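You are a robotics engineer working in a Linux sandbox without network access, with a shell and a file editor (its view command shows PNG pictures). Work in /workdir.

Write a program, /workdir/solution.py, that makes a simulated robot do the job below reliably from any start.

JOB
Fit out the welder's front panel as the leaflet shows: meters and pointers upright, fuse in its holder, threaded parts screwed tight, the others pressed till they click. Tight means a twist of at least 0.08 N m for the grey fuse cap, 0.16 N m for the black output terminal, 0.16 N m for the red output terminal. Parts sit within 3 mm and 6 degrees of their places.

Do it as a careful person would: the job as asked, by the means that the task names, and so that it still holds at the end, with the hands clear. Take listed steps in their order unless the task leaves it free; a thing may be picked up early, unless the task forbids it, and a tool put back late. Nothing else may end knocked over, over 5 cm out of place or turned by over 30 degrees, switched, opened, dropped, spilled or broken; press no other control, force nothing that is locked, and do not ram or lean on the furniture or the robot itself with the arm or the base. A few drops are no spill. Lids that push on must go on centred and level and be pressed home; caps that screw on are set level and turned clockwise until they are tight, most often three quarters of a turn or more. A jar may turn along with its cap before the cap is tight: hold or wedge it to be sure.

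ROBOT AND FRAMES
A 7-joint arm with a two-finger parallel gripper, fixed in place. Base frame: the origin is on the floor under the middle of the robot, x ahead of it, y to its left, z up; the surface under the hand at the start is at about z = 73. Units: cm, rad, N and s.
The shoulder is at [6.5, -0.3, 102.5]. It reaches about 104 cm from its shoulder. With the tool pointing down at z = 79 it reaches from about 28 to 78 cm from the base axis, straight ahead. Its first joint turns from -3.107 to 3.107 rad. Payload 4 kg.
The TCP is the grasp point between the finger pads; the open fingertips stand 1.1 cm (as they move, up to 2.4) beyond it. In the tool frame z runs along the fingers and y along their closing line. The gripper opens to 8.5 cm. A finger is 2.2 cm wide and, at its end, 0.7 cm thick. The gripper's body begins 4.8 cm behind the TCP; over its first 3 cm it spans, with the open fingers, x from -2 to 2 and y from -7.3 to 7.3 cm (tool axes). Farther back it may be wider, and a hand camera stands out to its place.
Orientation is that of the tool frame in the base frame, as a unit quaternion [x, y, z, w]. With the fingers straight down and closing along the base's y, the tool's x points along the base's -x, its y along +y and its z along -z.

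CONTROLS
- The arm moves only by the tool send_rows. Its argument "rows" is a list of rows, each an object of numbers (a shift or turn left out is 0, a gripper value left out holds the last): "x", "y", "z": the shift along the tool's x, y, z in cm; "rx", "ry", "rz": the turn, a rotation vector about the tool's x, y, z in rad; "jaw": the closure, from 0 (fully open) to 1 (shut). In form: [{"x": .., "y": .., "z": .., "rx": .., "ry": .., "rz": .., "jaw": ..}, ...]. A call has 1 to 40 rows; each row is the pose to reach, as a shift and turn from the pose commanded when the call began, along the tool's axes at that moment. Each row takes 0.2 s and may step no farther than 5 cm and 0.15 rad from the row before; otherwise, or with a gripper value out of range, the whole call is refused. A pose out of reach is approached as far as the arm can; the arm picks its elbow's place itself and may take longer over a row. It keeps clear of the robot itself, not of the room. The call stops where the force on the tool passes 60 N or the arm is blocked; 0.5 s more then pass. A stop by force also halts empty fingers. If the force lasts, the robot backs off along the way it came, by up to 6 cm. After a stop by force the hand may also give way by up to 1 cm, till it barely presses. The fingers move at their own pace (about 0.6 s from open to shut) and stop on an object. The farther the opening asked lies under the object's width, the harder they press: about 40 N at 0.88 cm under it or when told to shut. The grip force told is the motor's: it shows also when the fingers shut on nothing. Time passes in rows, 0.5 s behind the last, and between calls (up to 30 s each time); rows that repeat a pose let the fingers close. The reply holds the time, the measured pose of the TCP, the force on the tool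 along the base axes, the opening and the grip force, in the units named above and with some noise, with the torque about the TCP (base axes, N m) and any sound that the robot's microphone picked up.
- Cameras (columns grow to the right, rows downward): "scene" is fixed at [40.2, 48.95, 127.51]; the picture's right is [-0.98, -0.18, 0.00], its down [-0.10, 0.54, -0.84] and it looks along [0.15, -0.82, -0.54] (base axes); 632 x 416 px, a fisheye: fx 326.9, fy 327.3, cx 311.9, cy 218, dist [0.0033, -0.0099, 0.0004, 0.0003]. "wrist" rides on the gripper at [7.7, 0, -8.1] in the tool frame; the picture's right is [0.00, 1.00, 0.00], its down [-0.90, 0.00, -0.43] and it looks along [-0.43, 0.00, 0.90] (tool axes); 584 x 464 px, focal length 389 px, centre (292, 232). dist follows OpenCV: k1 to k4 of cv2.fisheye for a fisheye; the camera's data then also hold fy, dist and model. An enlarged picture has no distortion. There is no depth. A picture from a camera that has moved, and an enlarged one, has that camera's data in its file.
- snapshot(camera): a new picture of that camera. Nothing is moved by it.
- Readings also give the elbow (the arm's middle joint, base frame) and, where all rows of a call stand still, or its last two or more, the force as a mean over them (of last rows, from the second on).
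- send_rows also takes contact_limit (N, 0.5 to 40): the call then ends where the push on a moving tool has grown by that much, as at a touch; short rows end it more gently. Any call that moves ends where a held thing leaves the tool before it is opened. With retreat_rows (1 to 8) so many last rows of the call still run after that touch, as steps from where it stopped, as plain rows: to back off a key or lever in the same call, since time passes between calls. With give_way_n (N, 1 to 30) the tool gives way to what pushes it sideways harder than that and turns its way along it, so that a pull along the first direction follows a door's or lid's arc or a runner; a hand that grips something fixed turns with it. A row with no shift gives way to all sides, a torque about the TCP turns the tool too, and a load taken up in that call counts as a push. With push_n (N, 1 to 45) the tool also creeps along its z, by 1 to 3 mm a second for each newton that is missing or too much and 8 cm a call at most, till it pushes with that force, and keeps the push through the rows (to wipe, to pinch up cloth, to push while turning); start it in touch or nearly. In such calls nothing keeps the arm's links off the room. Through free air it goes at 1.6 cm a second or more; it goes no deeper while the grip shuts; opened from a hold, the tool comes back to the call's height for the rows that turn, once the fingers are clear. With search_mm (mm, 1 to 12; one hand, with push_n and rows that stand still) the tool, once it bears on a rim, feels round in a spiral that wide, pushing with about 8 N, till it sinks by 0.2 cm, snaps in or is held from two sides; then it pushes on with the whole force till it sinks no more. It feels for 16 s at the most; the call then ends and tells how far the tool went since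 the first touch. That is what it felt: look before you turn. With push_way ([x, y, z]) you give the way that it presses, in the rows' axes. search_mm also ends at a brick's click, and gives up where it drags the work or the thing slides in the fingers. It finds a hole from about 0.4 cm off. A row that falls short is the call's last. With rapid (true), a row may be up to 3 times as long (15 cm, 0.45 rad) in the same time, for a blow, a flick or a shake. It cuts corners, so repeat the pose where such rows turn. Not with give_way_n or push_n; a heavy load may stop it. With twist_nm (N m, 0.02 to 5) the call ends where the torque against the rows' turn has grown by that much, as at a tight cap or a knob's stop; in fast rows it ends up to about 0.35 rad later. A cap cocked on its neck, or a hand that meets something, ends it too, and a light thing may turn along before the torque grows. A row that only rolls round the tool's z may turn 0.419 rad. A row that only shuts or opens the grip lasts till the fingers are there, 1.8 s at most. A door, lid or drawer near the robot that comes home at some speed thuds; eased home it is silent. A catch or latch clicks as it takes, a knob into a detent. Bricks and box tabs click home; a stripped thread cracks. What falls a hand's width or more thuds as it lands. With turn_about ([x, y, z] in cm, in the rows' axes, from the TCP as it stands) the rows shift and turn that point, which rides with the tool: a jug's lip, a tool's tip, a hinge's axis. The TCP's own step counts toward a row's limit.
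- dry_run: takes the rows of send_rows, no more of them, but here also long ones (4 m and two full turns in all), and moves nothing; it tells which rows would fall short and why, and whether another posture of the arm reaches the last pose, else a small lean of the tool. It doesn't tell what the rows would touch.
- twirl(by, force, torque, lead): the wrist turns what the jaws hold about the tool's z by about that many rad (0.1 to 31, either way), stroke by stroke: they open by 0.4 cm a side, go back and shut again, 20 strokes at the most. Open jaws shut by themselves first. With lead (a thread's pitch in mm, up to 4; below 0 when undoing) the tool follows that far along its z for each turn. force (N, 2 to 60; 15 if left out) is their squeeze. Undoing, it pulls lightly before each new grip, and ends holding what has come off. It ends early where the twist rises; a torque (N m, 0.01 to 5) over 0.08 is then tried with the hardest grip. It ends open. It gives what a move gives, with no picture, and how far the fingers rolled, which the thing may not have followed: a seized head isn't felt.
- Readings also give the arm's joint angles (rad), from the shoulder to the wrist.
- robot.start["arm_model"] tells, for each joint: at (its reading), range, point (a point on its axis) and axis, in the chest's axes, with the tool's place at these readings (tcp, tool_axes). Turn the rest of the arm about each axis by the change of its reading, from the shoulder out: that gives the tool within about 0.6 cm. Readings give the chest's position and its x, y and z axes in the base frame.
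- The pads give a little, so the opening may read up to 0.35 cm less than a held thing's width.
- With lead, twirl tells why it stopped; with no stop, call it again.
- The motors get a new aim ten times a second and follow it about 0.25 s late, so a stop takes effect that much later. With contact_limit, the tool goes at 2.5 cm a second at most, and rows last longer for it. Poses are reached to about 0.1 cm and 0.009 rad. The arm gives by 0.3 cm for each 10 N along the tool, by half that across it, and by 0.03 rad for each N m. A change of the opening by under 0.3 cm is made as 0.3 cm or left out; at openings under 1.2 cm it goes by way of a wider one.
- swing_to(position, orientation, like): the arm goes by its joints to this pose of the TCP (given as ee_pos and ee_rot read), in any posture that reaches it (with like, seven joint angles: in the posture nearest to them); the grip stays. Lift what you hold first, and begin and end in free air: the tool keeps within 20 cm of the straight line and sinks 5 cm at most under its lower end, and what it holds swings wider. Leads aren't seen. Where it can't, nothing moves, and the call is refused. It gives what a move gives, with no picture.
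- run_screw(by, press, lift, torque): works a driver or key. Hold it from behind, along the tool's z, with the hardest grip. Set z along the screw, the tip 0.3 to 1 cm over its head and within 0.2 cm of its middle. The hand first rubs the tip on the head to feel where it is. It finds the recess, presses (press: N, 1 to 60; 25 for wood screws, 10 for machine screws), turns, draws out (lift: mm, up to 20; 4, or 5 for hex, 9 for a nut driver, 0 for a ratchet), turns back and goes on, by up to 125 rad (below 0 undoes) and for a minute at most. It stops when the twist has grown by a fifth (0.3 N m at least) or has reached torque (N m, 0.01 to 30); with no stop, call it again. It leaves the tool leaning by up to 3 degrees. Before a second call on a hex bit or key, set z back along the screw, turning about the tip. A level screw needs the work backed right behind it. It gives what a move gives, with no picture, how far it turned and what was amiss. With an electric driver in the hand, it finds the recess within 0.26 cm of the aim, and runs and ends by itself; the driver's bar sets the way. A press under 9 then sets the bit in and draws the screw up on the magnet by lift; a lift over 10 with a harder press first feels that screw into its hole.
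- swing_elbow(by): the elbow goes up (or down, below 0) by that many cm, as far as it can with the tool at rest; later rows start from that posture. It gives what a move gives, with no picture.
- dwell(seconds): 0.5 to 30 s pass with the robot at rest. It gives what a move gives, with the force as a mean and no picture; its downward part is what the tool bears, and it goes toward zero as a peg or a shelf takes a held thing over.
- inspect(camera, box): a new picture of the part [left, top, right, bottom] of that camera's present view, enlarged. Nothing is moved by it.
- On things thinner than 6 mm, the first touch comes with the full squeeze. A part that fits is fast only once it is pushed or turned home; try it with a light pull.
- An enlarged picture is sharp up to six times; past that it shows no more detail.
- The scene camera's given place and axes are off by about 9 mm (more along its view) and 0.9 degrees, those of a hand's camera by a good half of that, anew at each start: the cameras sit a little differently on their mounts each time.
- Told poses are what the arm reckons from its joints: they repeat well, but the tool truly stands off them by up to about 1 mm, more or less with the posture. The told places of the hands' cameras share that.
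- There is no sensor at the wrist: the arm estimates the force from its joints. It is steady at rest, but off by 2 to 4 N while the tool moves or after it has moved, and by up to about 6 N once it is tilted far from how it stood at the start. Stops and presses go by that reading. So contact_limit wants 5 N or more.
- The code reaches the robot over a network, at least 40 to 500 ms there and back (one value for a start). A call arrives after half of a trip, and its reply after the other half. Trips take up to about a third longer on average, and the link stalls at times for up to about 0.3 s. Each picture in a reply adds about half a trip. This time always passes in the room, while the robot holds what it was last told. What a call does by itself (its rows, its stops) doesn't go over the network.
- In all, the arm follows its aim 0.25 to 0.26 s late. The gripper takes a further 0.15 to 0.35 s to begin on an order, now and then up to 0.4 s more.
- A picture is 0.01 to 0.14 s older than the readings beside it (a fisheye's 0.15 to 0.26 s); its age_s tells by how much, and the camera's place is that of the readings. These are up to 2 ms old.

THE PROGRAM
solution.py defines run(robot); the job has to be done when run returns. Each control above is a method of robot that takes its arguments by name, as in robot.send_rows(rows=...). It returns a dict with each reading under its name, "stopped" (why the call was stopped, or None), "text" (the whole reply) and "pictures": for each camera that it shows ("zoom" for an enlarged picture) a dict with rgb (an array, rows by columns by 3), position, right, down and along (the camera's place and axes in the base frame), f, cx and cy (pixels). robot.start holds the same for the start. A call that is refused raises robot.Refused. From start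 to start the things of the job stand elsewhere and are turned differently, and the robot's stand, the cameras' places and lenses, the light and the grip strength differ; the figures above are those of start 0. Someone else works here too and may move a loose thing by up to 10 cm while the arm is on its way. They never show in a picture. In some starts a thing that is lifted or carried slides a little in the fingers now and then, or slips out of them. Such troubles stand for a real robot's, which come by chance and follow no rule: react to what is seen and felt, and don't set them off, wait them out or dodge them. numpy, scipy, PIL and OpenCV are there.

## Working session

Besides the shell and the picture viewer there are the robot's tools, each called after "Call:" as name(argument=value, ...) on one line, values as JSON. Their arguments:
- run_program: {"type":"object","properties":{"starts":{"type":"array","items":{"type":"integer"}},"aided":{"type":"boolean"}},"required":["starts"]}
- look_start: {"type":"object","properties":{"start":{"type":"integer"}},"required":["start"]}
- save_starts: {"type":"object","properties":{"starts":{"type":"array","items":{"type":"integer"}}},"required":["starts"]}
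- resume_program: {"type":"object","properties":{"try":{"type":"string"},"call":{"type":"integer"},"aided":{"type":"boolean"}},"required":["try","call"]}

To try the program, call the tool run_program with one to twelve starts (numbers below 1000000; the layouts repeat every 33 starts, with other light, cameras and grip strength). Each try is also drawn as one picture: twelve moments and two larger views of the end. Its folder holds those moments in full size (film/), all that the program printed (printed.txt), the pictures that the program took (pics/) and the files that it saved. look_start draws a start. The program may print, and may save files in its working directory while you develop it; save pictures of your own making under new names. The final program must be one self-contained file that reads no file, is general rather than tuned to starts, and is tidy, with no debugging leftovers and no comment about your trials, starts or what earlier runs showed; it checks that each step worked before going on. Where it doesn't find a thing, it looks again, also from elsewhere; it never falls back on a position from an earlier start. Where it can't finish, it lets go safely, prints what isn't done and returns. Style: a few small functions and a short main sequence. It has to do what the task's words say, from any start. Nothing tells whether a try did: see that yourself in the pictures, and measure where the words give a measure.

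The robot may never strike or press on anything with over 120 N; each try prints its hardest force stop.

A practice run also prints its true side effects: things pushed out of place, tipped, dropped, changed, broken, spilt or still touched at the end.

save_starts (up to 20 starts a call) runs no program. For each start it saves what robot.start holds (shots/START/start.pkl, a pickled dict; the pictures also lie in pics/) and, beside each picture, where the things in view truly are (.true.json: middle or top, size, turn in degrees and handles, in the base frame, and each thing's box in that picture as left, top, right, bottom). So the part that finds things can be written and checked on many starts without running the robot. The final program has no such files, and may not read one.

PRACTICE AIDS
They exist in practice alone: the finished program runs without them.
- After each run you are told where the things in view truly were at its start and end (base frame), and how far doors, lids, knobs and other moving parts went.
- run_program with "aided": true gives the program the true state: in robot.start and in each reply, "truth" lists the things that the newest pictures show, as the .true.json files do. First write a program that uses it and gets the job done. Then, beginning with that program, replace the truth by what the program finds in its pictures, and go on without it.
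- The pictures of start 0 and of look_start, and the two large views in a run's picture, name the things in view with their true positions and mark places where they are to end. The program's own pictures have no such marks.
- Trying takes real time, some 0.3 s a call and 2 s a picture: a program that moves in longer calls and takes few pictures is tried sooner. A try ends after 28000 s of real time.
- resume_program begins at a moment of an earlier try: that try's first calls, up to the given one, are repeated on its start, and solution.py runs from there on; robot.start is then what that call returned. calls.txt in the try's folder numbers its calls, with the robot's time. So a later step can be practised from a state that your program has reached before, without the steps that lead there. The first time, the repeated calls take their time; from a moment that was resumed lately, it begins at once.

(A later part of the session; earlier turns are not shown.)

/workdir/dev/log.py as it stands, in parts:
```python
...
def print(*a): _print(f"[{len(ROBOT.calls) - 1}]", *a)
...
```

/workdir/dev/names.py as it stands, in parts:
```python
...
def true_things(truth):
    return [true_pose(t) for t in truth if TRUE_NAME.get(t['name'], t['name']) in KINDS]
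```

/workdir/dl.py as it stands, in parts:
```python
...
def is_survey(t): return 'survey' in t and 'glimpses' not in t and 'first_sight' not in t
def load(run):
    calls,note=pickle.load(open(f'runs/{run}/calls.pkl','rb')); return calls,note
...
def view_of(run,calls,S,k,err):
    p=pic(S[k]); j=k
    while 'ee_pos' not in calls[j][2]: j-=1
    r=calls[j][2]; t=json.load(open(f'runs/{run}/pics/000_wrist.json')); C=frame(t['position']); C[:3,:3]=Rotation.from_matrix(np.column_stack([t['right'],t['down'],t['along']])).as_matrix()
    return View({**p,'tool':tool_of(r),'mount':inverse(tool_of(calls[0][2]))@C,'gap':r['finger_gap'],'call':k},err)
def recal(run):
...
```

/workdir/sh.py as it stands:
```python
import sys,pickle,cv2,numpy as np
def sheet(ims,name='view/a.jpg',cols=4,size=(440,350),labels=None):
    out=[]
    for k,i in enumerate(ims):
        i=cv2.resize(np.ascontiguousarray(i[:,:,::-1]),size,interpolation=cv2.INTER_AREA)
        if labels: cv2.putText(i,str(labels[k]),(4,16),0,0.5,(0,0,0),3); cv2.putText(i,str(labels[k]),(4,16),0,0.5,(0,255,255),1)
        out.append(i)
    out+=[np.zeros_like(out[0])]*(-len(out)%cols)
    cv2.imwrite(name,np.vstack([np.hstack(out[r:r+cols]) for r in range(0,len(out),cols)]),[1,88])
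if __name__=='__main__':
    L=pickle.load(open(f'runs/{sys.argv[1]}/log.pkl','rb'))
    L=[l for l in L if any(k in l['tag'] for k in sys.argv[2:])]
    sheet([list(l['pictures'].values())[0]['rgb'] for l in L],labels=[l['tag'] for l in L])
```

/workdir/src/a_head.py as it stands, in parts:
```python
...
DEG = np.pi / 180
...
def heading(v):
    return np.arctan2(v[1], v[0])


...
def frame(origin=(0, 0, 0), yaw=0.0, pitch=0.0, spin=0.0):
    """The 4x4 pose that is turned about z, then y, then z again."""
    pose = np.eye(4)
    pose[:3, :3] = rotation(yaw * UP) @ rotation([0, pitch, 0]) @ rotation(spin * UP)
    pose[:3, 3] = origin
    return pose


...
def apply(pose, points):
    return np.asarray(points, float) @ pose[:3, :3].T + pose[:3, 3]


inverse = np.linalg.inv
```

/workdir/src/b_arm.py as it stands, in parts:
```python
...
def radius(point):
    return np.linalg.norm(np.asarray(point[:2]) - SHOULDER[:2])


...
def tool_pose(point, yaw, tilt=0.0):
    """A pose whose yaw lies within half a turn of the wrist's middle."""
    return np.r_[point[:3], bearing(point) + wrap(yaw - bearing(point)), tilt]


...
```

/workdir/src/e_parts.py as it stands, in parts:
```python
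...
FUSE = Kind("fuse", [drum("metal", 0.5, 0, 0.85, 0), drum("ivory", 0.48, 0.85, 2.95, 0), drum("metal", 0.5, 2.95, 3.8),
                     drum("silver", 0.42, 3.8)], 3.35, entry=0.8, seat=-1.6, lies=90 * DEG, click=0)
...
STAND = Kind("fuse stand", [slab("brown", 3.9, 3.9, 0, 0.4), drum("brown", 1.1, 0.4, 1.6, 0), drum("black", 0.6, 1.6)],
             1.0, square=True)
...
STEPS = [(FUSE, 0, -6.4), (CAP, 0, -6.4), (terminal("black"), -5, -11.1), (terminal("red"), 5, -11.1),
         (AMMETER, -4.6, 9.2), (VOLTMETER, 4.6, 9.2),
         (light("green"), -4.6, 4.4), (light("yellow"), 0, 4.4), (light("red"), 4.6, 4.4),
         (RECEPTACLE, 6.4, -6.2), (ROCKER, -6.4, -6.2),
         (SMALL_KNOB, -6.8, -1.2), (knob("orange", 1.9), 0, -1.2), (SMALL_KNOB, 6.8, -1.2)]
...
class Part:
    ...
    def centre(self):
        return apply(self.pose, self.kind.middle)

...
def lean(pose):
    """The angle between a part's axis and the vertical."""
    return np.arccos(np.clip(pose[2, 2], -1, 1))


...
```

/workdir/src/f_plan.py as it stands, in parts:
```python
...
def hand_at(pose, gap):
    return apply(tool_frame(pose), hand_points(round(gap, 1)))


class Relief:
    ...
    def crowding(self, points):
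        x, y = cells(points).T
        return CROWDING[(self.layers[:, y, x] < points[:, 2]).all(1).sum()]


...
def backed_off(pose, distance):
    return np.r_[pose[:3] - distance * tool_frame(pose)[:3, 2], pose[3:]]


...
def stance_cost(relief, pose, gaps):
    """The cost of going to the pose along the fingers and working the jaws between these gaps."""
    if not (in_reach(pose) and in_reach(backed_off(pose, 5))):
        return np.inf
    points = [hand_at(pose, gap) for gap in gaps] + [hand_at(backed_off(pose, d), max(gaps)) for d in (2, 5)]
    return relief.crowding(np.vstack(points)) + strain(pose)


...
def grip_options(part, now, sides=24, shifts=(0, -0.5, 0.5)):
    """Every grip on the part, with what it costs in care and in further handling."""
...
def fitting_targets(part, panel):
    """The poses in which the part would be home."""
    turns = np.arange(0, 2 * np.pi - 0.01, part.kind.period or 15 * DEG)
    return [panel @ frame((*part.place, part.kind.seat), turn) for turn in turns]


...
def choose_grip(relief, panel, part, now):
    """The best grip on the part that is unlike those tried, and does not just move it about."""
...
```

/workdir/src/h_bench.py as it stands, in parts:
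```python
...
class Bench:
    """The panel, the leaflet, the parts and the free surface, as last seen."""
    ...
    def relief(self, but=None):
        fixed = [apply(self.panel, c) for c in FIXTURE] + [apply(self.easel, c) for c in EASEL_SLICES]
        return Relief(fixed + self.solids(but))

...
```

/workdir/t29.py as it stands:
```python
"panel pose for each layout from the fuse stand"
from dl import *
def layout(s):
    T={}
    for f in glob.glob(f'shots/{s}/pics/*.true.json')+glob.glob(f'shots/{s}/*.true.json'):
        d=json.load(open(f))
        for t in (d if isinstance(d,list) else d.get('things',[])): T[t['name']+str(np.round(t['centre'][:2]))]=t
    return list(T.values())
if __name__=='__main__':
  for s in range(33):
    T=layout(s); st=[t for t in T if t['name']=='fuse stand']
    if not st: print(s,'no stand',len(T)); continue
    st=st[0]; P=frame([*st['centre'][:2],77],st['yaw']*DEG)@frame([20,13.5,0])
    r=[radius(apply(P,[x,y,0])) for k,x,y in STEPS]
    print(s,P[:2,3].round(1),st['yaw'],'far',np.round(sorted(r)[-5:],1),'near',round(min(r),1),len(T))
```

View /workdir/runs/023_start20/pics/000_scene.png

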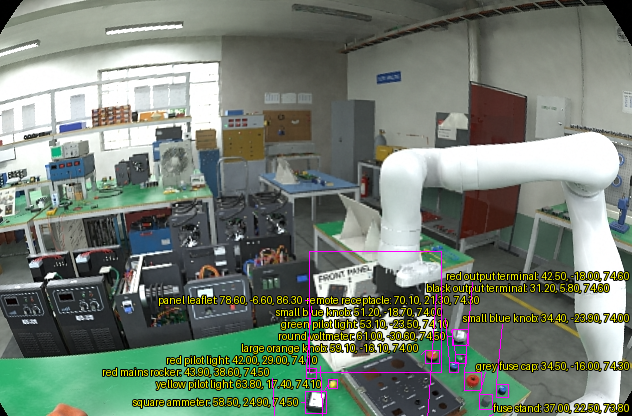

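```bash
cd /workdir && export OMP_NUM_THREADS=1 && cat t9.py t6.py t19.py; python t9.py 022_start20
```

```text
from dl import *
def truth_at(calls,k):
    "latest truth per thing up to call k"
    return true_things(calls[k][2].get('truth',[]))
def show(view,bench,ground=True):
    im=view.rgb.copy(); g=bench.ground(view,73)
    e=cv2.morphologyEx(g,cv2.MORPH_GRADIENT,np.ones((2,2)))>0; im[e]=(255,0,255)
    for t in bench.things:
        if t.pose is not None and view.inside(view.project(t.centre)):
            cv2.putText(im,f'{t.kind.name[:9]} {t.quality:.2f}',tuple((view.project(t.centre)+[-30,-16]).astype(int)),0,0.4,(255,255,0),1)
    return im
def errors(bench,truth,view=None):
    out=[]
    for k,p in truth:
        c=apply(p,k.middle)
        if view is not None and not view.inside(view.project(c),10): continue
        ts=[t for t in bench.things if t.kind is k and t.pose is not None]
        if not ts: out.append(f'{k.name}: MISSING'); continue
        t=min(ts,key=lambda t:np.linalg.norm(t.centre-c)); d=t.centre-c
        ang=np.arccos(np.clip(t.pose[:3,2]@p[:3,2],-1,1))/DEG
        sp=wrap(heading(t.pose[:3,1])-heading(p[:3,1]))/DEG if k.period and ang<5 else 0
        out.append(f'{k.name}: d={d.round(2)} axis={ang:.0f} spin={sp:.1f} q={t.quality:.2f}'+(' <<<' if np.linalg.norm(d[:2])>.4 or ang>12 or abs(sp)>5 else ''))
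    return out
if __name__=='__main__':
    run=sys.argv[1]; calls,note,S,err,panel=recal(run)
    ks=[k for k in list(S)[1:] if run<'012' or 'survey' in calls[k][3]]
    V=[view_of(run,calls,S,k,err) for k in ks]
    L0=locate; n=[0]
    def locate(*a,**k):
        t=time.time(); r=L0(*a,**k)
        if len(a[3])>1: n[0]+=1; print('   seed',r[1][:3,3].round(0),r[0].name,round(lean(r[1])/DEG),round(r[2],2),round(time.time()-t,2))
        return r
    import dl; dl.locate=locate; U0=Bench.update; ims=[]
    def U(self,view):
        print('view',view.picture['call']); U0(self,view); ims.append(show(view,self))
    Bench.update=U
    t=time.time(); b=Bench(panel,V); print('time',time.time()-t,n)
    l=[t for c in calls for t in c[2].get('truth', []) if t['name'] == 'panel leaflet'][0]
    e=frame([*l['centre'][:2], 73], l['yaw'] * DEG) @ frame([0, -9.65, 0]); print('easel',(inverse(e)@b.easel)[:2,3].round(1),round(heading((inverse(e)@b.easel)[:3,0])/DEG,1))
    T={}
    for k in ks:
        for kind,p in truth_at(calls,k): T[kind.name+str(p[:2,3].round(0))]=(kind,p)
    print('\n'.join(errors(b,T.values())))
    sheet(ims[:9],cols=3,size=(584,464))
from dl import *
run=sys.argv[1]
calls,note,S,err,panel=recal(run)
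ks=[k for k in S if any(w in calls[k][3] for w in sys.argv[2].split(','))]
ks=ks[int(sys.argv[3]):int(sys.argv[4])]
sheet([pic(S[k])['rgb'] for k in ks],labels=[f'{k} {calls[k][3][:40]}' for k in ks],cols=4,size=(480,381))
"t19.py run partindex calls... : logged pose over the picture"
from dl import *
run=sys.argv[1]; n=int(sys.argv[2]); calls,note,S,err,panel=recal(run); ims=[]; labs=[]
for k in map(int,sys.argv[3:]):
    v=view_of(run,calls,S,k,err); u=[m for m in note if m[0]=='update' and m[1]<=k][-1][2][n]; kind=(STEPS+[(STAND,)])[n][0]; im=v.rgb.copy()
    if u[1] is not None: outline(im,v,kind,u[1],(255,0,255)); im=crop(im,v,apply(u[1],kind.middle))
    ims.append(im); labs.append(f'{k} q{u[3]:.2f} '+(f'{heading(u[1][:3,2])/DEG:.0f} {lean(u[1])/DEG:.0f}' if u[1] is not None else ''))
sheet(ims,labels=labs,cols=4,size=(380,380))
view 8
   seed [ 43. -18.  73.] red output terminal 0 0.87 0.1
   seed [ 59. -16.  73.] orange knob 0 0.87 0.14
   seed [ 61. -31.  73.] round voltmeter 0 0.81 0.27
   seed [ 51. -19.  73.] blue knob 0 0.87 0.13
   seed [ 34. -24.  73.] blue knob 0 0.83 0.13
   seed [ 53. -25.  74.] green pilot light 96 0.5 0.14
   seed [ 36. -16.  73.] round voltmeter 0 0.19 0.31
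   seed [ 39. -14.  73.] square ammeter 0 0.28 0.16
   seed [ 70. -15.  74.] fuse 90 0.4 0.3
   seed [ 28. -10.  73.] mains rocker 0 0.11 0.2
view 11
   seed [ 72. -25.  73.] round voltmeter 0 0.24 0.23
   seed [ 65. -14.  73.] square ammeter 0 0.28 0.26
   seed [ 56. -33.  73.] grey fuse cap 0 0.17 0.11
   seed [ 51. -33.  73.] grey fuse cap 0 0.19 0.12
view 14
   seed [70. 21. 73.] remote receptacle 0 0.7 0.13
   seed [66. 17. 73.] round voltmeter 0 0.24 0.28
   seed [ 71. -18.  73.] black output terminal 0 0.2 0.12
   seed [71.  4. 73.] fuse stand 0 0.17 0.14
   seed [ 72. -25.  73.] round voltmeter 0 0.22 0.2
   seed [ 71. -10.  73.] round voltmeter 0 0.23 0.22
   seed [71. -4. 73.] square ammeter 0 0.25 0.14
   seed [71. -4. 73.] square ammeter 0 0.25 0.15
   seed [68. 13. 73.] round voltmeter 0 0.2 0.28
   seed [ 57. -18.  73.] square ammeter 0 0.1 0.32
   seed [71. 12. 73.] round voltmeter 0 0.32 0.26
view 17
   seed [65. 18. 74.] yellow pilot light 96 0.65 0.12
   seed [44. 39. 73.] mains rocker 0 0.73 0.19
   seed [58. 25. 73.] square ammeter 0 0.64 0.17
   seed [89. 20. 73.] green pilot light 0 0.01 0.11
   seed [83. 21. 73.] green pilot light 0 0.02 0.11
   seed [74. 30. 73.] green pilot light 0 0.06 0.1
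   seed [79. 42. 73.] green pilot light 0 0.04 0.09
   seed [73. 32. 73.] green pilot light 0 0.04 0.1
   seed [100.  35.  74.] green pilot light 96 0.11 0.15
   seed [78. 24. 73.] green pilot light 0 -0.01 0.14
view 20
   seed [43. 28. 74.] red pilot light 96 0.78 0.11
   seed [37. 23. 73.] fuse stand 0 0.92 0.18
   seed [33. 18. 73.] green pilot light 0 0.08 0.13
   seed [37. 59. 74.] fuse 90 0.03 0.16
   seed [72. 29. 73.] green pilot light 0 0.02 0.13
   seed [71. 32. 73.] green pilot light 0 -0.04 0.12
view 23
   seed [31.  6. 73.] black output terminal 0 0.78 0.11
   seed [70. 10. 73.] square ammeter 0 0.19 0.16
   seed [ 71. -25.  73.] round voltmeter 0 0.2 0.22
   seed [ 71. -23.  73.] round voltmeter 0 0.21 0.27
   seed [ 71. -23.  73.] square ammeter 0 0.16 0.55
   seed [71. -4. 73.] square ammeter 0 0.25 0.2
   seed [ 70. -12.  73.] round voltmeter 0 0.19 0.3
   seed [71. -4. 73.] square ammeter 0 0.25 0.22
   seed [ 70. -12.  73.] round voltmeter 0 0.19 0.26
   seed [ 70. -16.  74.] fuse 90 0.59 0.18
   seed [71. -2. 73.] square ammeter 0 0.23 0.18
   seed [69.  1. 74.] fuse 90 0.34 0.14
   seed [70. 10. 73.] square ammeter 0 0.26 0.18
   seed [70. 10. 73.] square ammeter 0 0.27 0.16
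   seed [ 35. -16.  73.] square ammeter 0 0.11 0.26
   seed [ 32. -19.  73.] square ammeter 0 0.12 0.3
   seed [43. 28. 73.] remote receptacle 0 0.26 0.12
   seed [28. 10. 74.] fuse 90 0.19 0.13
view 26
   seed [ 71. -12.  73.] square ammeter 0 0.29 0.35
   seed [70. -2. 73.] square ammeter 0 0.25 0.21
   seed [30. 32. 73.] grey fuse cap 0 0.2 0.16
   seed [54. 23. 73.] remote receptacle 0 0.08 0.15
view 29
   seed [43. 27. 73.] green pilot light 0 0.21 0.16
   seed [59. 22. 73.] remote receptacle 0 0.08 0.29
   seed [ 65. -19.  74.] green pilot light 96 0.06 0.16
   seed [ 41. -14.  73.] round voltmeter 0 0.24 0.18
view 32
   seed [68. 15. 73.] round voltmeter 0 0.07 0.28
   seed [ 34. -15.  73.] square ammeter 0 0.08 0.31
   seed [ 62. -17.  73.] green pilot light 0 0.02 0.14
view 35
   seed [71. 11. 73.] square ammeter 0 0.26 0.37
   seed [70. 10. 73.] square ammeter 0 0.2 0.47
   seed [69.  3. 74.] fuse 90 0.29 0.15
   seed [ 70. -12.  74.] fuse 90 0.44 0.15
   seed [68. 20. 73.] green pilot light 0 0.48 0.13
   seed [28. 15. 74.] fuse 90 0.23 0.15
time 20.533432006835938 [76]
easel [-0.2  1.4] -0.7
square ammeter: d=[ 0.16 -0.14  0.  ] axis=0 spin=0.0 q=0.71
round voltmeter: d=[0.19 0.16 0.  ] axis=0 spin=-0.5 q=0.83
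green pilot light: d=[-0.22  0.05  0.01] axis=0 spin=0.0 q=0.53
yellow pilot light: d=[ 0.18 -0.03  0.01] axis=0 spin=0.0 q=0.70
red pilot light: d=[0.11 0.07 0.01] axis=4 spin=0.0 q=0.56
orange knob: d=[-0.12  0.02 -0.02] axis=0 spin=-1.5 q=0.87
blue knob: d=[ 0.1   0.09 -0.02] axis=0 spin=-4.0 q=0.83
blue knob: d=[-0.1   0.15 -0.02] axis=0 spin=1.8 q=0.85
mains rocker: d=[0.01 0.03 0.  ] axis=0 spin=179.0 q=0.88 <<<
remote receptacle: d=[ 0.2  -0.14  0.  ] axis=0 spin=0.0 q=0.64
grey fuse cap: MISSING
black output terminal: d=[0.12 0.27 0.  ] axis=0 spin=0.0 q=0.76
red output terminal: d=[-0.14  0.37  0.  ] axis=0 spin=0.0 q=0.89
fuse: d=[  3.25 -30.21  -1.4 ] axis=90 spin=0.0 q=0.59 <<<
fuse stand: d=[0.26 0.04 0.  ] axis=0 spin=0.0 q=0.82
```

View /workdir/view/a.jpg

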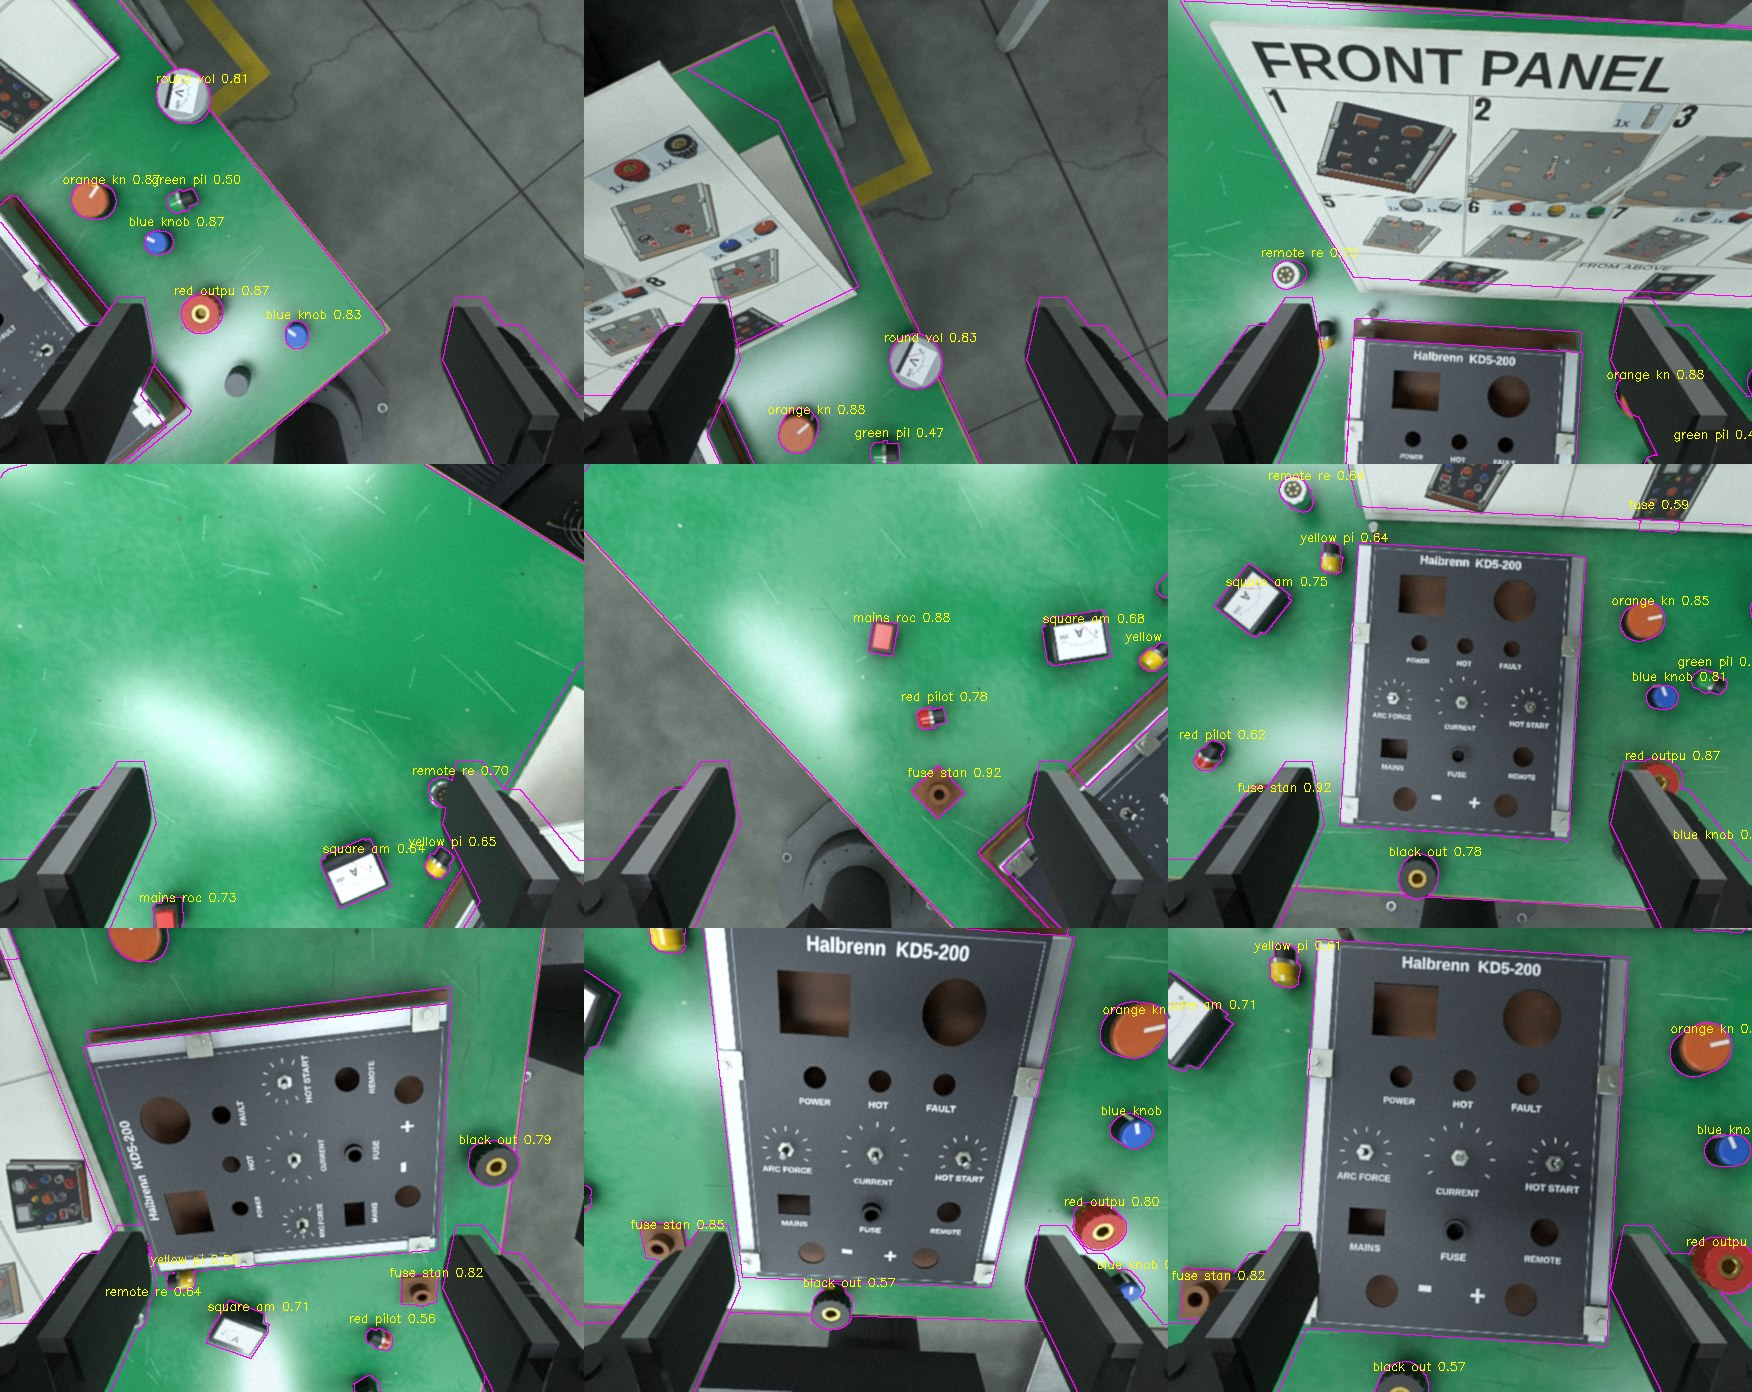

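```bash
cd /workdir && export OMP_NUM_THREADS=1 && cat dev/names.py && ls runs | tr '\n' ' ' && cat > t39.py <<'EOF'
"grip feasibility for all layouts"
from dl import *
from t29 import layout
for s in map(int,sys.argv[1:]) if sys.argv[1:] else range(33):
    T=layout(s); st=[t for t in T if t['name']=='fuse stand']; lf=[t for t in T if t['name']=='panel leaflet']
    if not st or not lf: print(s,'no stand/leaflet',len(T)); continue
    st=st[0]; P=frame([*st['centre'][:2],77],st['yaw']*DEG)@frame([20,13.5,0])
    b=Bench.__new__(Bench); b.panel=P; b.easel=frame([*lf[0]['centre'][:2],73],lf[0]['yaw']*DEG)@frame([0,-9.65,0])
    b.parts=[Part(kd,pl,10*DEG*(radius(apply(P,[*pl,0]))>70.3)) for kd,*pl in STEPS]; b.things=b.parts+[Part(STAND)]
    for k,p in true_things(T):
        [t for t in b.things if t.kind is k and t.pose is None][0].pose=p
    out=[]
    for part in b.parts:
        if part.pose is None: out.append('   ?  '); continue
        rel=b.relief(part); now=tool_pose(P[:3,3]+[0,0,15],0)
        g=choose_grip(rel,P,part,now)
        if g is None: out.append(' NONE '); 
        else:
            c=rel.crowding(np.vstack([hand_at(g.pose,gap) for gap in (g.width,g.gap)]+[hand_at(backed_off(g.pose,d),g.gap) for d in (2,5)]))
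            out.append(f"{c:4.2f}{'D' if g.end_tilt is None else 'M' if g.only_moves else 'S'} ")
        part.pose=fitting_targets(part,P)[0]
    print(f'{s:2}',''.join(out),flush=True)
EOF
python t39.py
```

```text
TRUE_NAME = {'panel fuse': 'fuse', 'large orange knob': 'orange knob', 'small blue knob': 'blue knob', 'red mains rocker': 'mains rocker'}
KINDS = {k.name: k for k in [s[0] for s in STEPS] + [STAND]}
def true_pose(t):
    k = KINDS[TRUE_NAME.get(t['name'], t['name'])]
    p = frame((0, 0, 0), t['yaw'] * DEG, t['tilt'] * DEG if t['tilt'] > 45 else 0)
    p[:3, 3] = np.array(t['centre']) - p[:3, :3] @ k.middle
    return k, p
def true_things(truth):
    return [true_pose(t) for t in truth if TRUE_NAME.get(t['name'], t['name']) in KINDS]
002_start1 004_start1 005_start1 006_start1 007_start1 008_start1 009_start1 010_start1 011_start0 011_start11 011_start17 011_start22 011_start3 011_start7 012_start0 012_start7 013_start11 013_start22 013_start29 013_start3 014_start3 014_start7 015_start7 016_start22 016_start29 017_start22 017_start29 017_start3 017_start7 018_start0 018_start10 018_start2 018_start4 018_start5 018_start6 018_start8 018_start9 019_start10 019_start11 019_start12 019_start18 019_start19 019_start25 019_start30 019_start5 019_start6 019_start9 020_start12 021_start12 022_start1 022_start13 022_start14 022_start18 022_start20 022_start24 023_start20 0 no stand/leaflet 15
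1 no stand/leaflet 15
2 no stand/leaflet 13
3 no stand/leaflet 14
4 no stand/leaflet 14
5 no stand/leaflet 15
6 no stand/leaflet 14
7 no stand/leaflet 15
8 no stand/leaflet 15
9 no stand/leaflet 13
10 no stand/leaflet 15
11 no stand/leaflet 15
12 no stand/leaflet 15
13 no stand/leaflet 13
14 0.00D 0.00D 0.00D 0.00D 0.00D 0.00D 0.25S 0.25S 0.00M 0.00M 0.00M 0.00D 0.00D 0.00D 
15 no stand/leaflet 15
16 no stand/leaflet 15
17 no stand/leaflet 15
18 no stand/leaflet 14
19 no stand/leaflet 13
20 0.80D 0.00D 0.00M 0.00D 0.00D 0.00D 0.25M 0.00M 0.00S 0.00D 0.00D 0.00D 0.00D 0.00D 
21 no stand/leaflet 15
22 no stand/leaflet 15
23 no stand/leaflet 13
24 no stand/leaflet 15
25 no stand/leaflet 13
26 no stand/leaflet 15
27 no stand/leaflet 15
28 no stand/leaflet 15
29 no stand/leaflet 14
30 no stand/leaflet 14
31 no stand/leaflet 15
32 no stand/leaflet 15
```

```bash
cd /workdir && export OMP_NUM_THREADS=1 && python - <<'EOF'
s=open('t39.py').read()
s=s.replace("if not st or not lf: print","if not st: print")
s=s.replace("b.easel=frame([*lf[0]['centre'][:2],73],lf[0]['yaw']*DEG)@frame([0,-9.65,0])","b.easel=frame([*lf[0]['centre'][:2],73],lf[0]['yaw']*DEG)@frame([0,-9.65,0]) if lf else P@frame([5,20,-4])")
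open('t39.py','w').write(s)
EOF
python t39.py
```

```text
 0 0.00D 0.00D 0.00M 0.00D 0.00D 0.00D 0.25S 0.25S 0.00S 0.00D 0.00D 0.00D 0.00D 0.00D 
 1 0.00D 0.00D 0.00M 0.00D 0.00D 0.00D 0.00M 0.25S 0.00S 0.25D 0.25D 0.00D 0.00D 0.00D 
2 no stand/leaflet 13
3 no stand/leaflet 14
4 no stand/leaflet 14
 5 0.00D 0.00D 0.00M 0.00D 0.00D 0.00D 0.00M 0.00M 0.80M 0.00D 0.00D 0.00D 0.00D 0.00D 
6 no stand/leaflet 14
7 no stand/leaflet 15
 8 0.00D 0.00D 0.00D 0.25D 0.00D 0.00D 0.00S 0.80M 0.00M 0.80D 0.00D 0.00D 0.00D 0.00D 
9 no stand/leaflet 13
10 0.00D 0.00D 0.25D 0.00D 0.00D 0.00D 0.00S 0.00S 0.00M 0.00D 0.00D 0.00D 0.25D 0.00D 
11 0.80D 0.00D 0.00D 0.00D 0.00D 0.00M 0.00S 0.00S 0.80S 0.00D 0.00D 0.00D 0.00D 0.00D 
12 no stand/leaflet 15
13 0.00D 0.00D 0.00M 0.00D 0.00M 0.00D    ?  0.80S 0.00M 0.00D 0.00D 0.00D 0.00D    ?  
14 0.00D 0.00D 0.00D 0.00D 0.00D 0.00D 0.25S 0.25S 0.00M 0.00M 0.00M 0.00D 0.00D 0.00D 
15 0.00D 0.00D 0.00M 0.00D 0.00M 0.00D 0.00M 0.00M 0.25S 0.00D 0.00D 0.00D 0.00D 0.00D 
16 0.00M 0.00D 0.80D 0.00D 0.00M 0.00D 0.00M 0.25M 0.00S 0.00D 0.00D 0.00D 0.00D 0.00D 
17 0.80D 0.25D 0.00D 0.00D 0.00M 0.00D 0.00S 0.80S 0.80M 0.00D 0.00D 0.00D 0.00D 0.25D 
18    ?  0.00D 0.00D 0.00D 0.00D 0.00D 0.00S 0.00M 0.00M 0.00M 0.25M 0.00D 0.00D 0.00D 
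19 no stand/leaflet 13
20 0.80D 0.00D 0.00M 0.00D 0.00D 0.00D 0.25M 0.00M 0.00S 0.00D 0.00D 0.00D 0.00D 0.00D 
21 0.00D 0.00D 0.25D 0.00D 0.00M 0.00D 0.00S  NONE 0.80M 0.00D 0.00M 0.00D 0.00D 0.00D 
22 0.00D 0.00M 0.00D 0.00D 0.00D 0.00D 4.00M 0.80M 0.00S 0.00D 0.00D 0.00M 0.00D 0.00D 
23 0.00D    ?  0.00D 0.00D 0.00D 0.00D 0.25M 0.00M 0.00M 0.00D 0.00D 0.00D 0.00D    ?  
24 0.00D 0.00D 0.25M 0.00D 0.00D 0.00D 0.80M 0.00M 0.00M 0.00M 0.00D 0.00D 0.00D 0.00D 
25 no stand/leaflet 13
26 0.00D 0.00D 0.00D 0.00D 0.00D 0.00D 0.00S 0.00S 0.80S 0.00D 0.00D 0.00D 0.25D 0.25D 
27 0.00D 0.00D 0.00D 0.00D 0.00D 0.00D 0.00M 0.00M 0.00M 0.00D 0.25M 0.00D 0.00D 0.00D 
28 0.00D 0.00D 0.00M 0.00D 0.00D 0.00D 0.00M 0.00S 0.00M 0.00D 0.00M 0.00D 0.00D 0.00D 
29 no stand/leaflet 14
30 no stand/leaflet 14
31 0.00D 0.00D 0.00D 0.00D 0.00D 0.00D 0.00S 0.00M 0.00M 0.00D 0.80D 0.00D 0.00D 0.25D 
32 0.00D 0.00D 0.00M 0.00D 0.00D 0.00D 0.00S 0.00M 0.00M 0.00D 0.00D 0.00D 0.00D 0.00D 
```

```bash
cd /workdir && export OMP_NUM_THREADS=1 && python -c "
from dl import *
from t29 import layout
for s in (21,):
  T=layout(s); st=[t for t in T if t['name']=='fuse stand'][0]; P=frame([*st['centre'][:2],77],st['yaw']*DEG)@frame([20,13.5,0]); print(P[:3,3],st['yaw'])
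  for t in sorted(T,key=lambda t:t['name']): print(t['name'],t['centre'],apply(inverse(P),t['centre'])[:2].round(1),round(radius(t['centre'])),t.get('yaw'),t.get('tilt'))
"; for r in runs/01[2-9]* runs/022*; do python - <<EOF
import pickle,numpy as np,os
if os.path.exists('$r/calls.pkl'):
    c,n=pickle.load(open('$r/calls.pkl','rb')); T={t['name']:t for x in c[:40] for t in x[2].get('truth',[])}
    if 'panel leaflet' in T and 'fuse stand' in T:
        l,s=T['panel leaflet'],T['fuse stand']; a=np.radians(s['yaw']); d=np.array(l['centre'][:2])-s['centre'][:2]
        print('$r',np.round([d@[np.cos(a),np.sin(a)]-20,d@[-np.sin(a),np.cos(a)]-13.5],1),l['yaw']-s['yaw'],l['size'])
EOF
done
```

```text
[65.5  7.5 77. ] -90.0
black output terminal [48.8, 10.5, 74.6] [ -3.  -16.7] 44 113.0 0
fuse stand [52.0, 27.5, 73.8] [-20.  -13.5] 54 -90.0 0
green pilot light [60.1, -22.2, 74.1] [29.7 -5.4] 58 -107.0 96
grey fuse cap [76.9, -7.4, 74.3] [14.9 11.4] 71 -92.0 0
large orange knob [74.8, -15.7, 74.0] [23.2  9.3] 71 -6.0 0
panel fuse [57.9, 29.6, 74.9] [-22.1  -7.6] 60 101.0 0
red mains rocker [79.1, 34.7, 74.5] [-27.2  13.6] 81 63.0 0
red output terminal [60.5, -9.8, 74.6] [17.3 -5. ] 55 150.0 0
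red pilot light [56.5, 21.0, 74.1] [-13.5  -9. ] 55 3.0 94
remote receptacle [69.7, 22.1, 74.3] [-14.6   4.2] 67 -49.0 0
round voltmeter [49.6, -12.0, 74.5] [ 19.5 -15.9] 45 108.0 0
small blue knob [68.3, -23.8, 74.0] [31.3  2.8] 67 -80.0 0
small blue knob [69.5, -13.3, 74.0] [20.8  4. ] 65 107.0 0
square ammeter [64.8, 44.3, 74.5] [-36.8  -0.7] 74 -156.0 0
yellow pilot light [61.1, 21.1, 74.1] [-13.6  -4.4] 59 -126.0 96
runs/012_start0 [ 0.2 31.4] -16.0 [42.0, 19.3, 26.5]
runs/012_start7 [-11.5  30.6] 24.0 [42.0, 19.3, 26.5]
runs/013_start11 [ 6.8 32.8] 5.0 [42.0, 19.3, 26.5]
runs/013_start22 [10.9 29.7] 5.0 [42.0, 19.3, 26.5]
runs/013_start29 [10.8 28. ] -1.0 [42.0, 19.3, 26.5]
runs/013_start3 [ 8.6 32. ] 1.0 [42.0, 19.3, 26.5]
runs/014_start3 [ 8.6 32. ] 1.0 [42.0, 19.3, 26.5]
runs/014_start7 [-11.5  30.6] 24.0 [42.0, 19.3, 26.5]
runs/016_start22 [10.9 29.7] 5.0 [42.0, 19.3, 26.5]
runs/016_start29 [10.8 28. ] -1.0 [42.0, 19.3, 26.5]
runs/017_start22 [10.9 29.7] 5.0 [42.0, 19.3, 26.5]
runs/017_start29 [10.8 28. ] -1.0 [42.0, 19.3, 26.5]
runs/017_start3 [ 8.6 32. ] 1.0 [42.0, 19.3, 26.5]
runs/017_start7 [-11.5  30.6] 24.0 [42.0, 19.3, 26.5]
runs/018_start0 [ 0.2 31.4] -16.0 [42.0, 19.3, 26.5]
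runs/018_start10 [ 3.1 34.4] 2.0 [42.0, 19.3, 26.5]
runs/018_start2 [10.1 31.3] 10.0 [42.0, 19.3, 26.5]
runs/018_start4 [ 3.5 32.6] -13.0 [42.0, 19.3, 26.5]
runs/018_start5 [ 6.9 27.8] -6.0 [42.0, 19.3, 26.5]
runs/018_start6 [10.2 31.7] -4.0 [42.0, 19.3, 26.5]
runs/018_start8 [ 8.2 32.6] -7.0 [42.0, 19.3, 26.5]
runs/018_start9 [-0.1 32.1] -2.0 [42.0, 19.3, 26.5]
runs/019_start10 [ 3.1 34.4] 2.0 [42.0, 19.3, 26.5]
runs/019_start11 [ 6.8 32.8] 5.0 [42.0, 19.3, 26.5]
runs/019_start12 [ 2.4 30.3] 5.0 [42.0, 19.3, 26.5]
runs/019_start19 [ 9.1 33.1] -3.0 [42.0, 19.3, 26.5]
runs/019_start25 [ 6.6 33.1] -5.0 [42.0, 19.3, 26.5]
runs/019_start30 [ 8.9 29.2] -3.0 [42.0, 19.3, 26.5]
runs/019_start5 [ 6.9 27.8] -6.0 [42.0, 19.3, 26.5]
runs/019_start6 [10.2 31.7] -4.0 [42.0, 19.3, 26.5]
runs/019_start9 [-0.1 32.1] -2.0 [42.0, 19.3, 26.5]
runs/022_start1 [ 9.4 32.6] -13.0 [42.0, 19.3, 26.5]
runs/022_start13 [ 4.8 31. ] 13.0 [42.0, 19.3, 26.5]
runs/022_start14 [ 9.4 28.1] -3.0 [42.0, 19.3, 26.5]
runs/022_start18 [ 5.6 28.2] 1.0 [42.0, 19.3, 26.5]
runs/022_start20 [ 9.1 28.1] 1.0 [42.0, 19.3, 26.5]
runs/022_start24 [10.8 29.1] 3.0 [42.0, 19.3, 26.5]
```

```bash
cd /workdir && export OMP_NUM_THREADS=1 && cat > q.py <<'EOF'
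from dl import *
from t29 import layout
T=layout(21); st=[t for t in T if t['name']=='fuse stand'][0]; P=frame([*st['centre'][:2],77],st['yaw']*DEG)@frame([20,13.5,0])
b=Bench.__new__(Bench); b.panel=P; b.easel=P@frame([5,20,-4])
b.parts=[Part(kd,pl,10*DEG*(radius(apply(P,[*pl,0]))>70.3)) for kd,*pl in STEPS]; b.things=b.parts+[Part(STAND)]
for k,p in true_things(T): [t for t in b.things if t.kind is k and t.pose is None][0].pose=p
for p in b.parts[:7]: p.pose=fitting_targets(p,P)[0]
part=b.parts[7]; now=tool_pose(P[:3,3]+[0,0,15],0)
print(apply(inverse(P)@part.pose,part.kind.corners).max(0))
for label in ('all','no red','no recept'):
    if label=='no red': keep=b.parts[8].pose; b.parts[8].pose=None
    if label=='no recept': b.parts[8].pose=keep; b.parts[9].pose=None
    rel=b.relief(part); r=[]
    for c,g in grip_options(part,now,48,(0,-.5,.5,-.9,.9,-1.3,1.3)):
        s=stance_cost(rel,g.pose,(g.width,g.gap))
        if s<np.inf: r.append((round(c+s,2),round(s,2),(g.pose[3:]/DEG).round(),apply(inverse(P),g.pose[:3]).round(1),round(g.width,1),round(g.gap,1),g.only_moves))
    print(label,len(r))
    for x in sorted(r,key=lambda x:x[0])[:6]: print('  ',x)
EOF
python q.py
```

```text
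[-12.07262287  -2.95777759  -1.78721079]
all 7
   (np.float64(11.84), np.float64(1.19), array([ 76., -30.]), array([-14.9,  -4.1,  -1.2]), np.float64(2.6), np.float64(3.3), np.True_)
   (np.float64(14.44), np.float64(4.39), array([ 76., -30.]), array([-14.5,  -4.2,  -1.2]), np.float64(2.6), np.float64(3.3), np.True_)
   (np.float64(14.59), np.float64(4.39), array([-111.,   20.]), array([-14.6,  -4.1,  -1.2]), np.float64(2.4), np.float64(3.1), np.True_)
   (np.float64(15.09), np.float64(4.38), array([-103.,   20.]), array([-14.7,  -4.2,  -1.2]), np.float64(2.6), np.float64(3.3), np.True_)
   (np.float64(15.59), np.float64(4.4), array([ 84., -30.]), array([-14.9,  -4.3,  -1.2]), np.float64(2.8), np.float64(3.5), np.True_)
   (np.float64(15.65), np.float64(4.46), array([ 84., -36.]), array([-15.1,  -4.3,  -1.3]), np.float64(2.8), np.float64(3.5), np.True_)
no red 193
   (np.float64(10.24), np.float64(1.19), array([ 76., -30.]), array([-14.5,  -4.2,  -1.2]), np.float64(2.6), np.float64(4.2), np.True_)
   (np.float64(10.29), np.float64(0.64), array([ 76., -30.]), array([-14.9,  -4.1,  -1.2]), np.float64(2.6), np.float64(4.2), np.True_)
   (np.float64(10.74), np.float64(1.21), array([ 92., -30.]), array([-14.2,  -4.4,  -1.2]), np.float64(2.9), np.float64(4.5), np.True_)
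   (np.float64(10.79), np.float64(1.17), array([-96.,  20.]), array([-14.3,  -4.3,  -1.2]), np.float64(2.8), np.float64(4.4), np.True_)
   (np.float64(10.79), np.float64(1.2), array([ 84., -30.]), array([-14.5,  -4.3,  -1.2]), np.float64(2.8), np.float64(4.4), np.True_)
   (np.float64(10.79), np.float64(0.66), array([ 92., -30.]), array([-14.6,  -4.4,  -1.2]), np.float64(2.9), np.float64(4.5), np.True_)
no recept 7
   (np.float64(11.84), np.float64(1.19), array([ 76., -30.]), array([-14.9,  -4.1,  -1.2]), np.float64(2.6), np.float64(3.3), np.True_)
   (np.float64(14.44), np.float64(4.39), array([ 76., -30.]), array([-14.5,  -4.2,  -1.2]), np.float64(2.6), np.float64(3.3), np.True_)
   (np.float64(14.59), np.float64(4.39), array([-111.,   20.]), array([-14.6,  -4.1,  -1.2]), np.float64(2.4), np.float64(3.1), np.True_)
   (np.float64(15.09), np.float64(4.38), array([-103.,   20.]), array([-14.7,  -4.2,  -1.2]), np.float64(2.6), np.float64(3.3), np.True_)
   (np.float64(15.59), np.float64(4.4), array([ 84., -30.]), array([-14.9,  -4.3,  -1.2]), np.float64(2.8), np.float64(3.5), np.True_)
   (np.float64(15.65), np.float64(4.46), array([ 84., -36.]), array([-15.1,  -4.3,  -1.3]), np.float64(2.8), np.float64(3.5), np.True_)
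```

Call:
run_program(starts=[21], aided=true)

```text
start 21: the program ran to its end; ended at 1102 s after 468 calls; force stops 0; side effects: none; picture: runs/024_start21/film.png
truly, at the start (base frame, cm): panel fuse middle [57.9, 29.6, 74.9], turned 101.0 degrees; square ammeter middle [64.8, 44.3, 74.5], turned -156.0 degrees; round voltmeter middle [49.6, -12.0, 74.5], turned 108.0 degrees; green pilot light middle [60.1, -22.2, 74.1], turned -107.0 degrees; yellow pilot light middle [61.1, 21.1, 74.1], turned -126.0 degrees; red pilot light middle [56.5, 21.0, 74.1], turned 3.0 degrees; large orange knob middle [74.8, -15.7, 74.0], turned -6.0 degrees; small blue knob middle [68.3, -23.8, 74.0], turned -80.0 degrees; small blue knob middle [69.5, -13.3, 74.0], turned 107.0 degrees; red mains rocker middle [79.1, 34.7, 74.5], turned 63.0 degrees; remote receptacle middle [69.7, 22.1, 74.3], turned -49.0 degrees; grey fuse cap middle [76.9, -7.4, 74.3], turned -92.0 degrees; black output terminal middle [48.8, 10.5, 74.6], turned 113.0 degrees; red output terminal middle [60.5, -9.8, 74.6], turned 150.0 degrees; fuse stand middle [52.0, 27.5, 73.8], turned -90.0 degrees
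truly, at the end (base frame, cm): square ammeter middle [74.7, 12.1, 76.8], turned -90.0 degrees; round voltmeter middle [74.7, 2.9, 76.7], turned -88.0 degrees; green pilot light middle [69.9, 12.1, 77.2], turned 179.0 degrees; yellow pilot light middle [69.9, 7.5, 77.2], turned 169.0 degrees; red pilot light middle [69.9, 2.9, 77.2], turned 148.0 degrees; large orange knob middle [64.3, 7.5, 78.2], turned -90.0 degrees; small blue knob middle [64.3, 0.7, 78.2], turned -89.0 degrees; small blue knob middle [64.3, 14.3, 78.2], turned -89.0 degrees; red mains rocker middle [59.3, 13.9, 76.9], turned -90.0 degrees; remote receptacle middle [59.3, 1.1, 76.9], turned -140.0 degrees; grey fuse cap middle [59.1, 7.5, 78.3], turned -92.0 degrees; black output terminal middle [54.4, 12.5, 77.0], turned -13.0 degrees; red output terminal middle [54.4, 2.5, 77.0], turned -162.0 degrees; panel leaflet middle [94.6, 4.4, 86.3], turned -84.0 degrees; fuse stand middle [52.0, 27.5, 73.8], turned -90.0 degrees
[79] black output terminal: it slipped out of the fingers
[315] red pilot light: there is no room for the fingers
[468] real 485 cpu 78
```

```bash
cd /workdir && export OMP_NUM_THREADS=1 && cat > t40.py <<'EOF'
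"survey replay over all runs: missed / false things. t40.py half(0|1|a) [filter]"
from dl import *
def survey_views(run):
    calls,note,S,err,panel=recal(run)
    ks=[k for k in list(S)[1:] if is_survey(calls[k][3])]
    return calls,[view_of(run,calls,S,k,err) for k in ks][-10:],panel,ks
def runs():
    return [r for r in sorted(os.listdir('runs')) if r>='014' and os.path.exists(f'runs/{r}/calls.pkl') and r[:3] not in('015','020','021') and any(m[0]=='find_easel' for m in load(r)[1])]
def survey_truth(calls,ks):
    T={}
    for c in calls[:ks[-1]+1]:
        for t in c[2].get('truth',[]): T[t['name']+(str(np.round(t['centre'][:2])) if 'blue' in t['name'] else '')]=t
    return T
if __name__=='__main__':
  R=[r for r in runs() if len(sys.argv)<3 or any(f in r for f in sys.argv[2:])]
  for run in (R if sys.argv[1]=='a' else R[int(sys.argv[1])::2]):
    calls,V,panel,ks=survey_views(run); t0=time.time(); b=Bench(panel,V); T=survey_truth(calls,ks); out=[]; qs=[]
    l=T['panel leaflet']; e=inverse(frame([*l['centre'][:2],73],l['yaw']*DEG)@frame([0,-9.65,0]))@b.easel
    truth=true_things(T.values())
    for k,p in truth:
        c=apply(p,k.middle); ts=[t for t in b.things if t.kind is k and t.pose is not None and np.linalg.norm(t.centre-c)<2.5]
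        if not ts: out.append(f'MISS {k.name}'); continue
        t=ts[0]; ang=np.arccos(np.clip(abs(t.pose[:3,2]@p[:3,2]) if k is FUSE else t.pose[:3,2]@p[:3,2],-1,1))/DEG; qs.append(t.quality)
        if ang>15 and not(k is FUSE and lean(p)>1 and lean(t.pose)>1): out.append(f'axis {k.name} {ang:.0f} q{t.quality:.2f}')
    for t in b.things:
        if t.pose is not None and not any(k is t.kind and np.linalg.norm(t.centre-apply(p,k.middle))<2.5 for k,p in truth): out.append(f'FALSE {t.kind.name} {t.centre[:2].round()} q{t.quality:.2f}')
    print(run,f'{time.time()-t0:.0f}s easel',e[:2,3].round(1),round(heading(e[:3,0])/DEG,1),f'n{len(truth)} q{min(qs):.2f}/{np.mean(qs):.2f}',out,flush=True)
EOF
(python t40.py 0 > a.log 2>&1 &) ; python t40.py 1 > b.log 2>&1; sleep 20; cat a.log b.log | sort
```

```text
014_start3 13s easel [0.1 0.3] 0.3 n15 q0.42/0.68 []
014_start7 17s easel [-0.3  0.4] -1.5 n15 q0.60/0.76 ['MISS green pilot light']
016_start22 15s easel [0.  0.3] 0.1 n15 q0.46/0.72 []
016_start29 13s easel [-0.1  0.2] -0.6 n15 q0.47/0.72 []
017_start22 14s easel [0.3 0.7] 1.6 n15 q0.48/0.72 []
017_start29 15s easel [-0.1  0.2] -0.6 n15 q0.47/0.71 []
017_start3 10s easel [0.1 0.3] 0.2 n15 q0.42/0.69 []
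017_start7 12s easel [-0.2  0.4] -1.2 n15 q0.57/0.76 ['MISS green pilot light']
018_start0 13s easel [-0.1  0.3] -0.1 n15 q0.56/0.76 ['MISS blue knob']
018_start10 12s easel [0.3 0.4] -0.1 n15 q0.54/0.73 []
018_start2 12s easel [0.1 0.3] 0.2 n15 q0.42/0.71 []
018_start4 13s easel [-1.1  0.3] 0.0 n15 q0.38/0.72 ['axis fuse 90 q0.38', 'MISS grey fuse cap']
018_start5 14s easel [-0.1  0.3] 0.1 n15 q0.44/0.72 []
018_start6 13s easel [0.  0.4] -0.6 n15 q0.57/0.73 []
018_start8 13s easel [-0.1  0.4] 0.0 n15 q0.41/0.73 []
019_start10 11s easel [0.2 0.3] 0.4 n15 q0.56/0.74 []
019_start11 10s easel [-0.   0.3] 0.1 n15 q0.53/0.73 []
019_start12 16s easel [-0.1  0.6] -0.6 n15 q0.43/0.72 ['MISS green pilot light']
019_start19 13s easel [-0.1  0.3] 0.0 n15 q0.46/0.73 ['MISS fuse']
019_start25 11s easel [-0.2  0.2] 0.0 n15 q0.59/0.75 ['MISS fuse']
019_start30 13s easel [-0.1  0.3] -0.1 n15 q0.35/0.75 ['axis green pilot light 96 q0.35']
019_start5 16s easel [-0.2  0.3] -0.3 n15 q0.44/0.72 []
019_start6 15s easel [-0.1  0.4] -0.2 n15 q0.61/0.73 []
019_start9 20s easel [0.2 1. ] 1.1 n15 q0.47/0.72 []
022_start1 11s easel [-0.   0.4] -0.0 n15 q0.55/0.73 ['MISS grey fuse cap']
022_start13 11s easel [0.2 0.4] 0.3 n15 q0.52/0.73 []
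022_start14 19s easel [0.1 0.6] 0.7 n15 q0.58/0.74 []
022_start18 12s easel [0.1 0.3] 0.5 n15 q0.48/0.76 ['MISS fuse']
022_start20 20s easel [-0.2  1.4] -0.7 n15 q0.53/0.76 ['MISS fuse', 'MISS grey fuse cap', 'FALSE fuse [ 70. -18.] q0.59']
022_start24 13s easel [-0.1  0.3] -0.1 n15 q0.38/0.71 ['axis green pilot light 87 q0.38']
024_start21 12s easel [-0.1  0.3] -0.6 n15 q0.56/0.74 ['axis red pilot light 81 q0.56']
```

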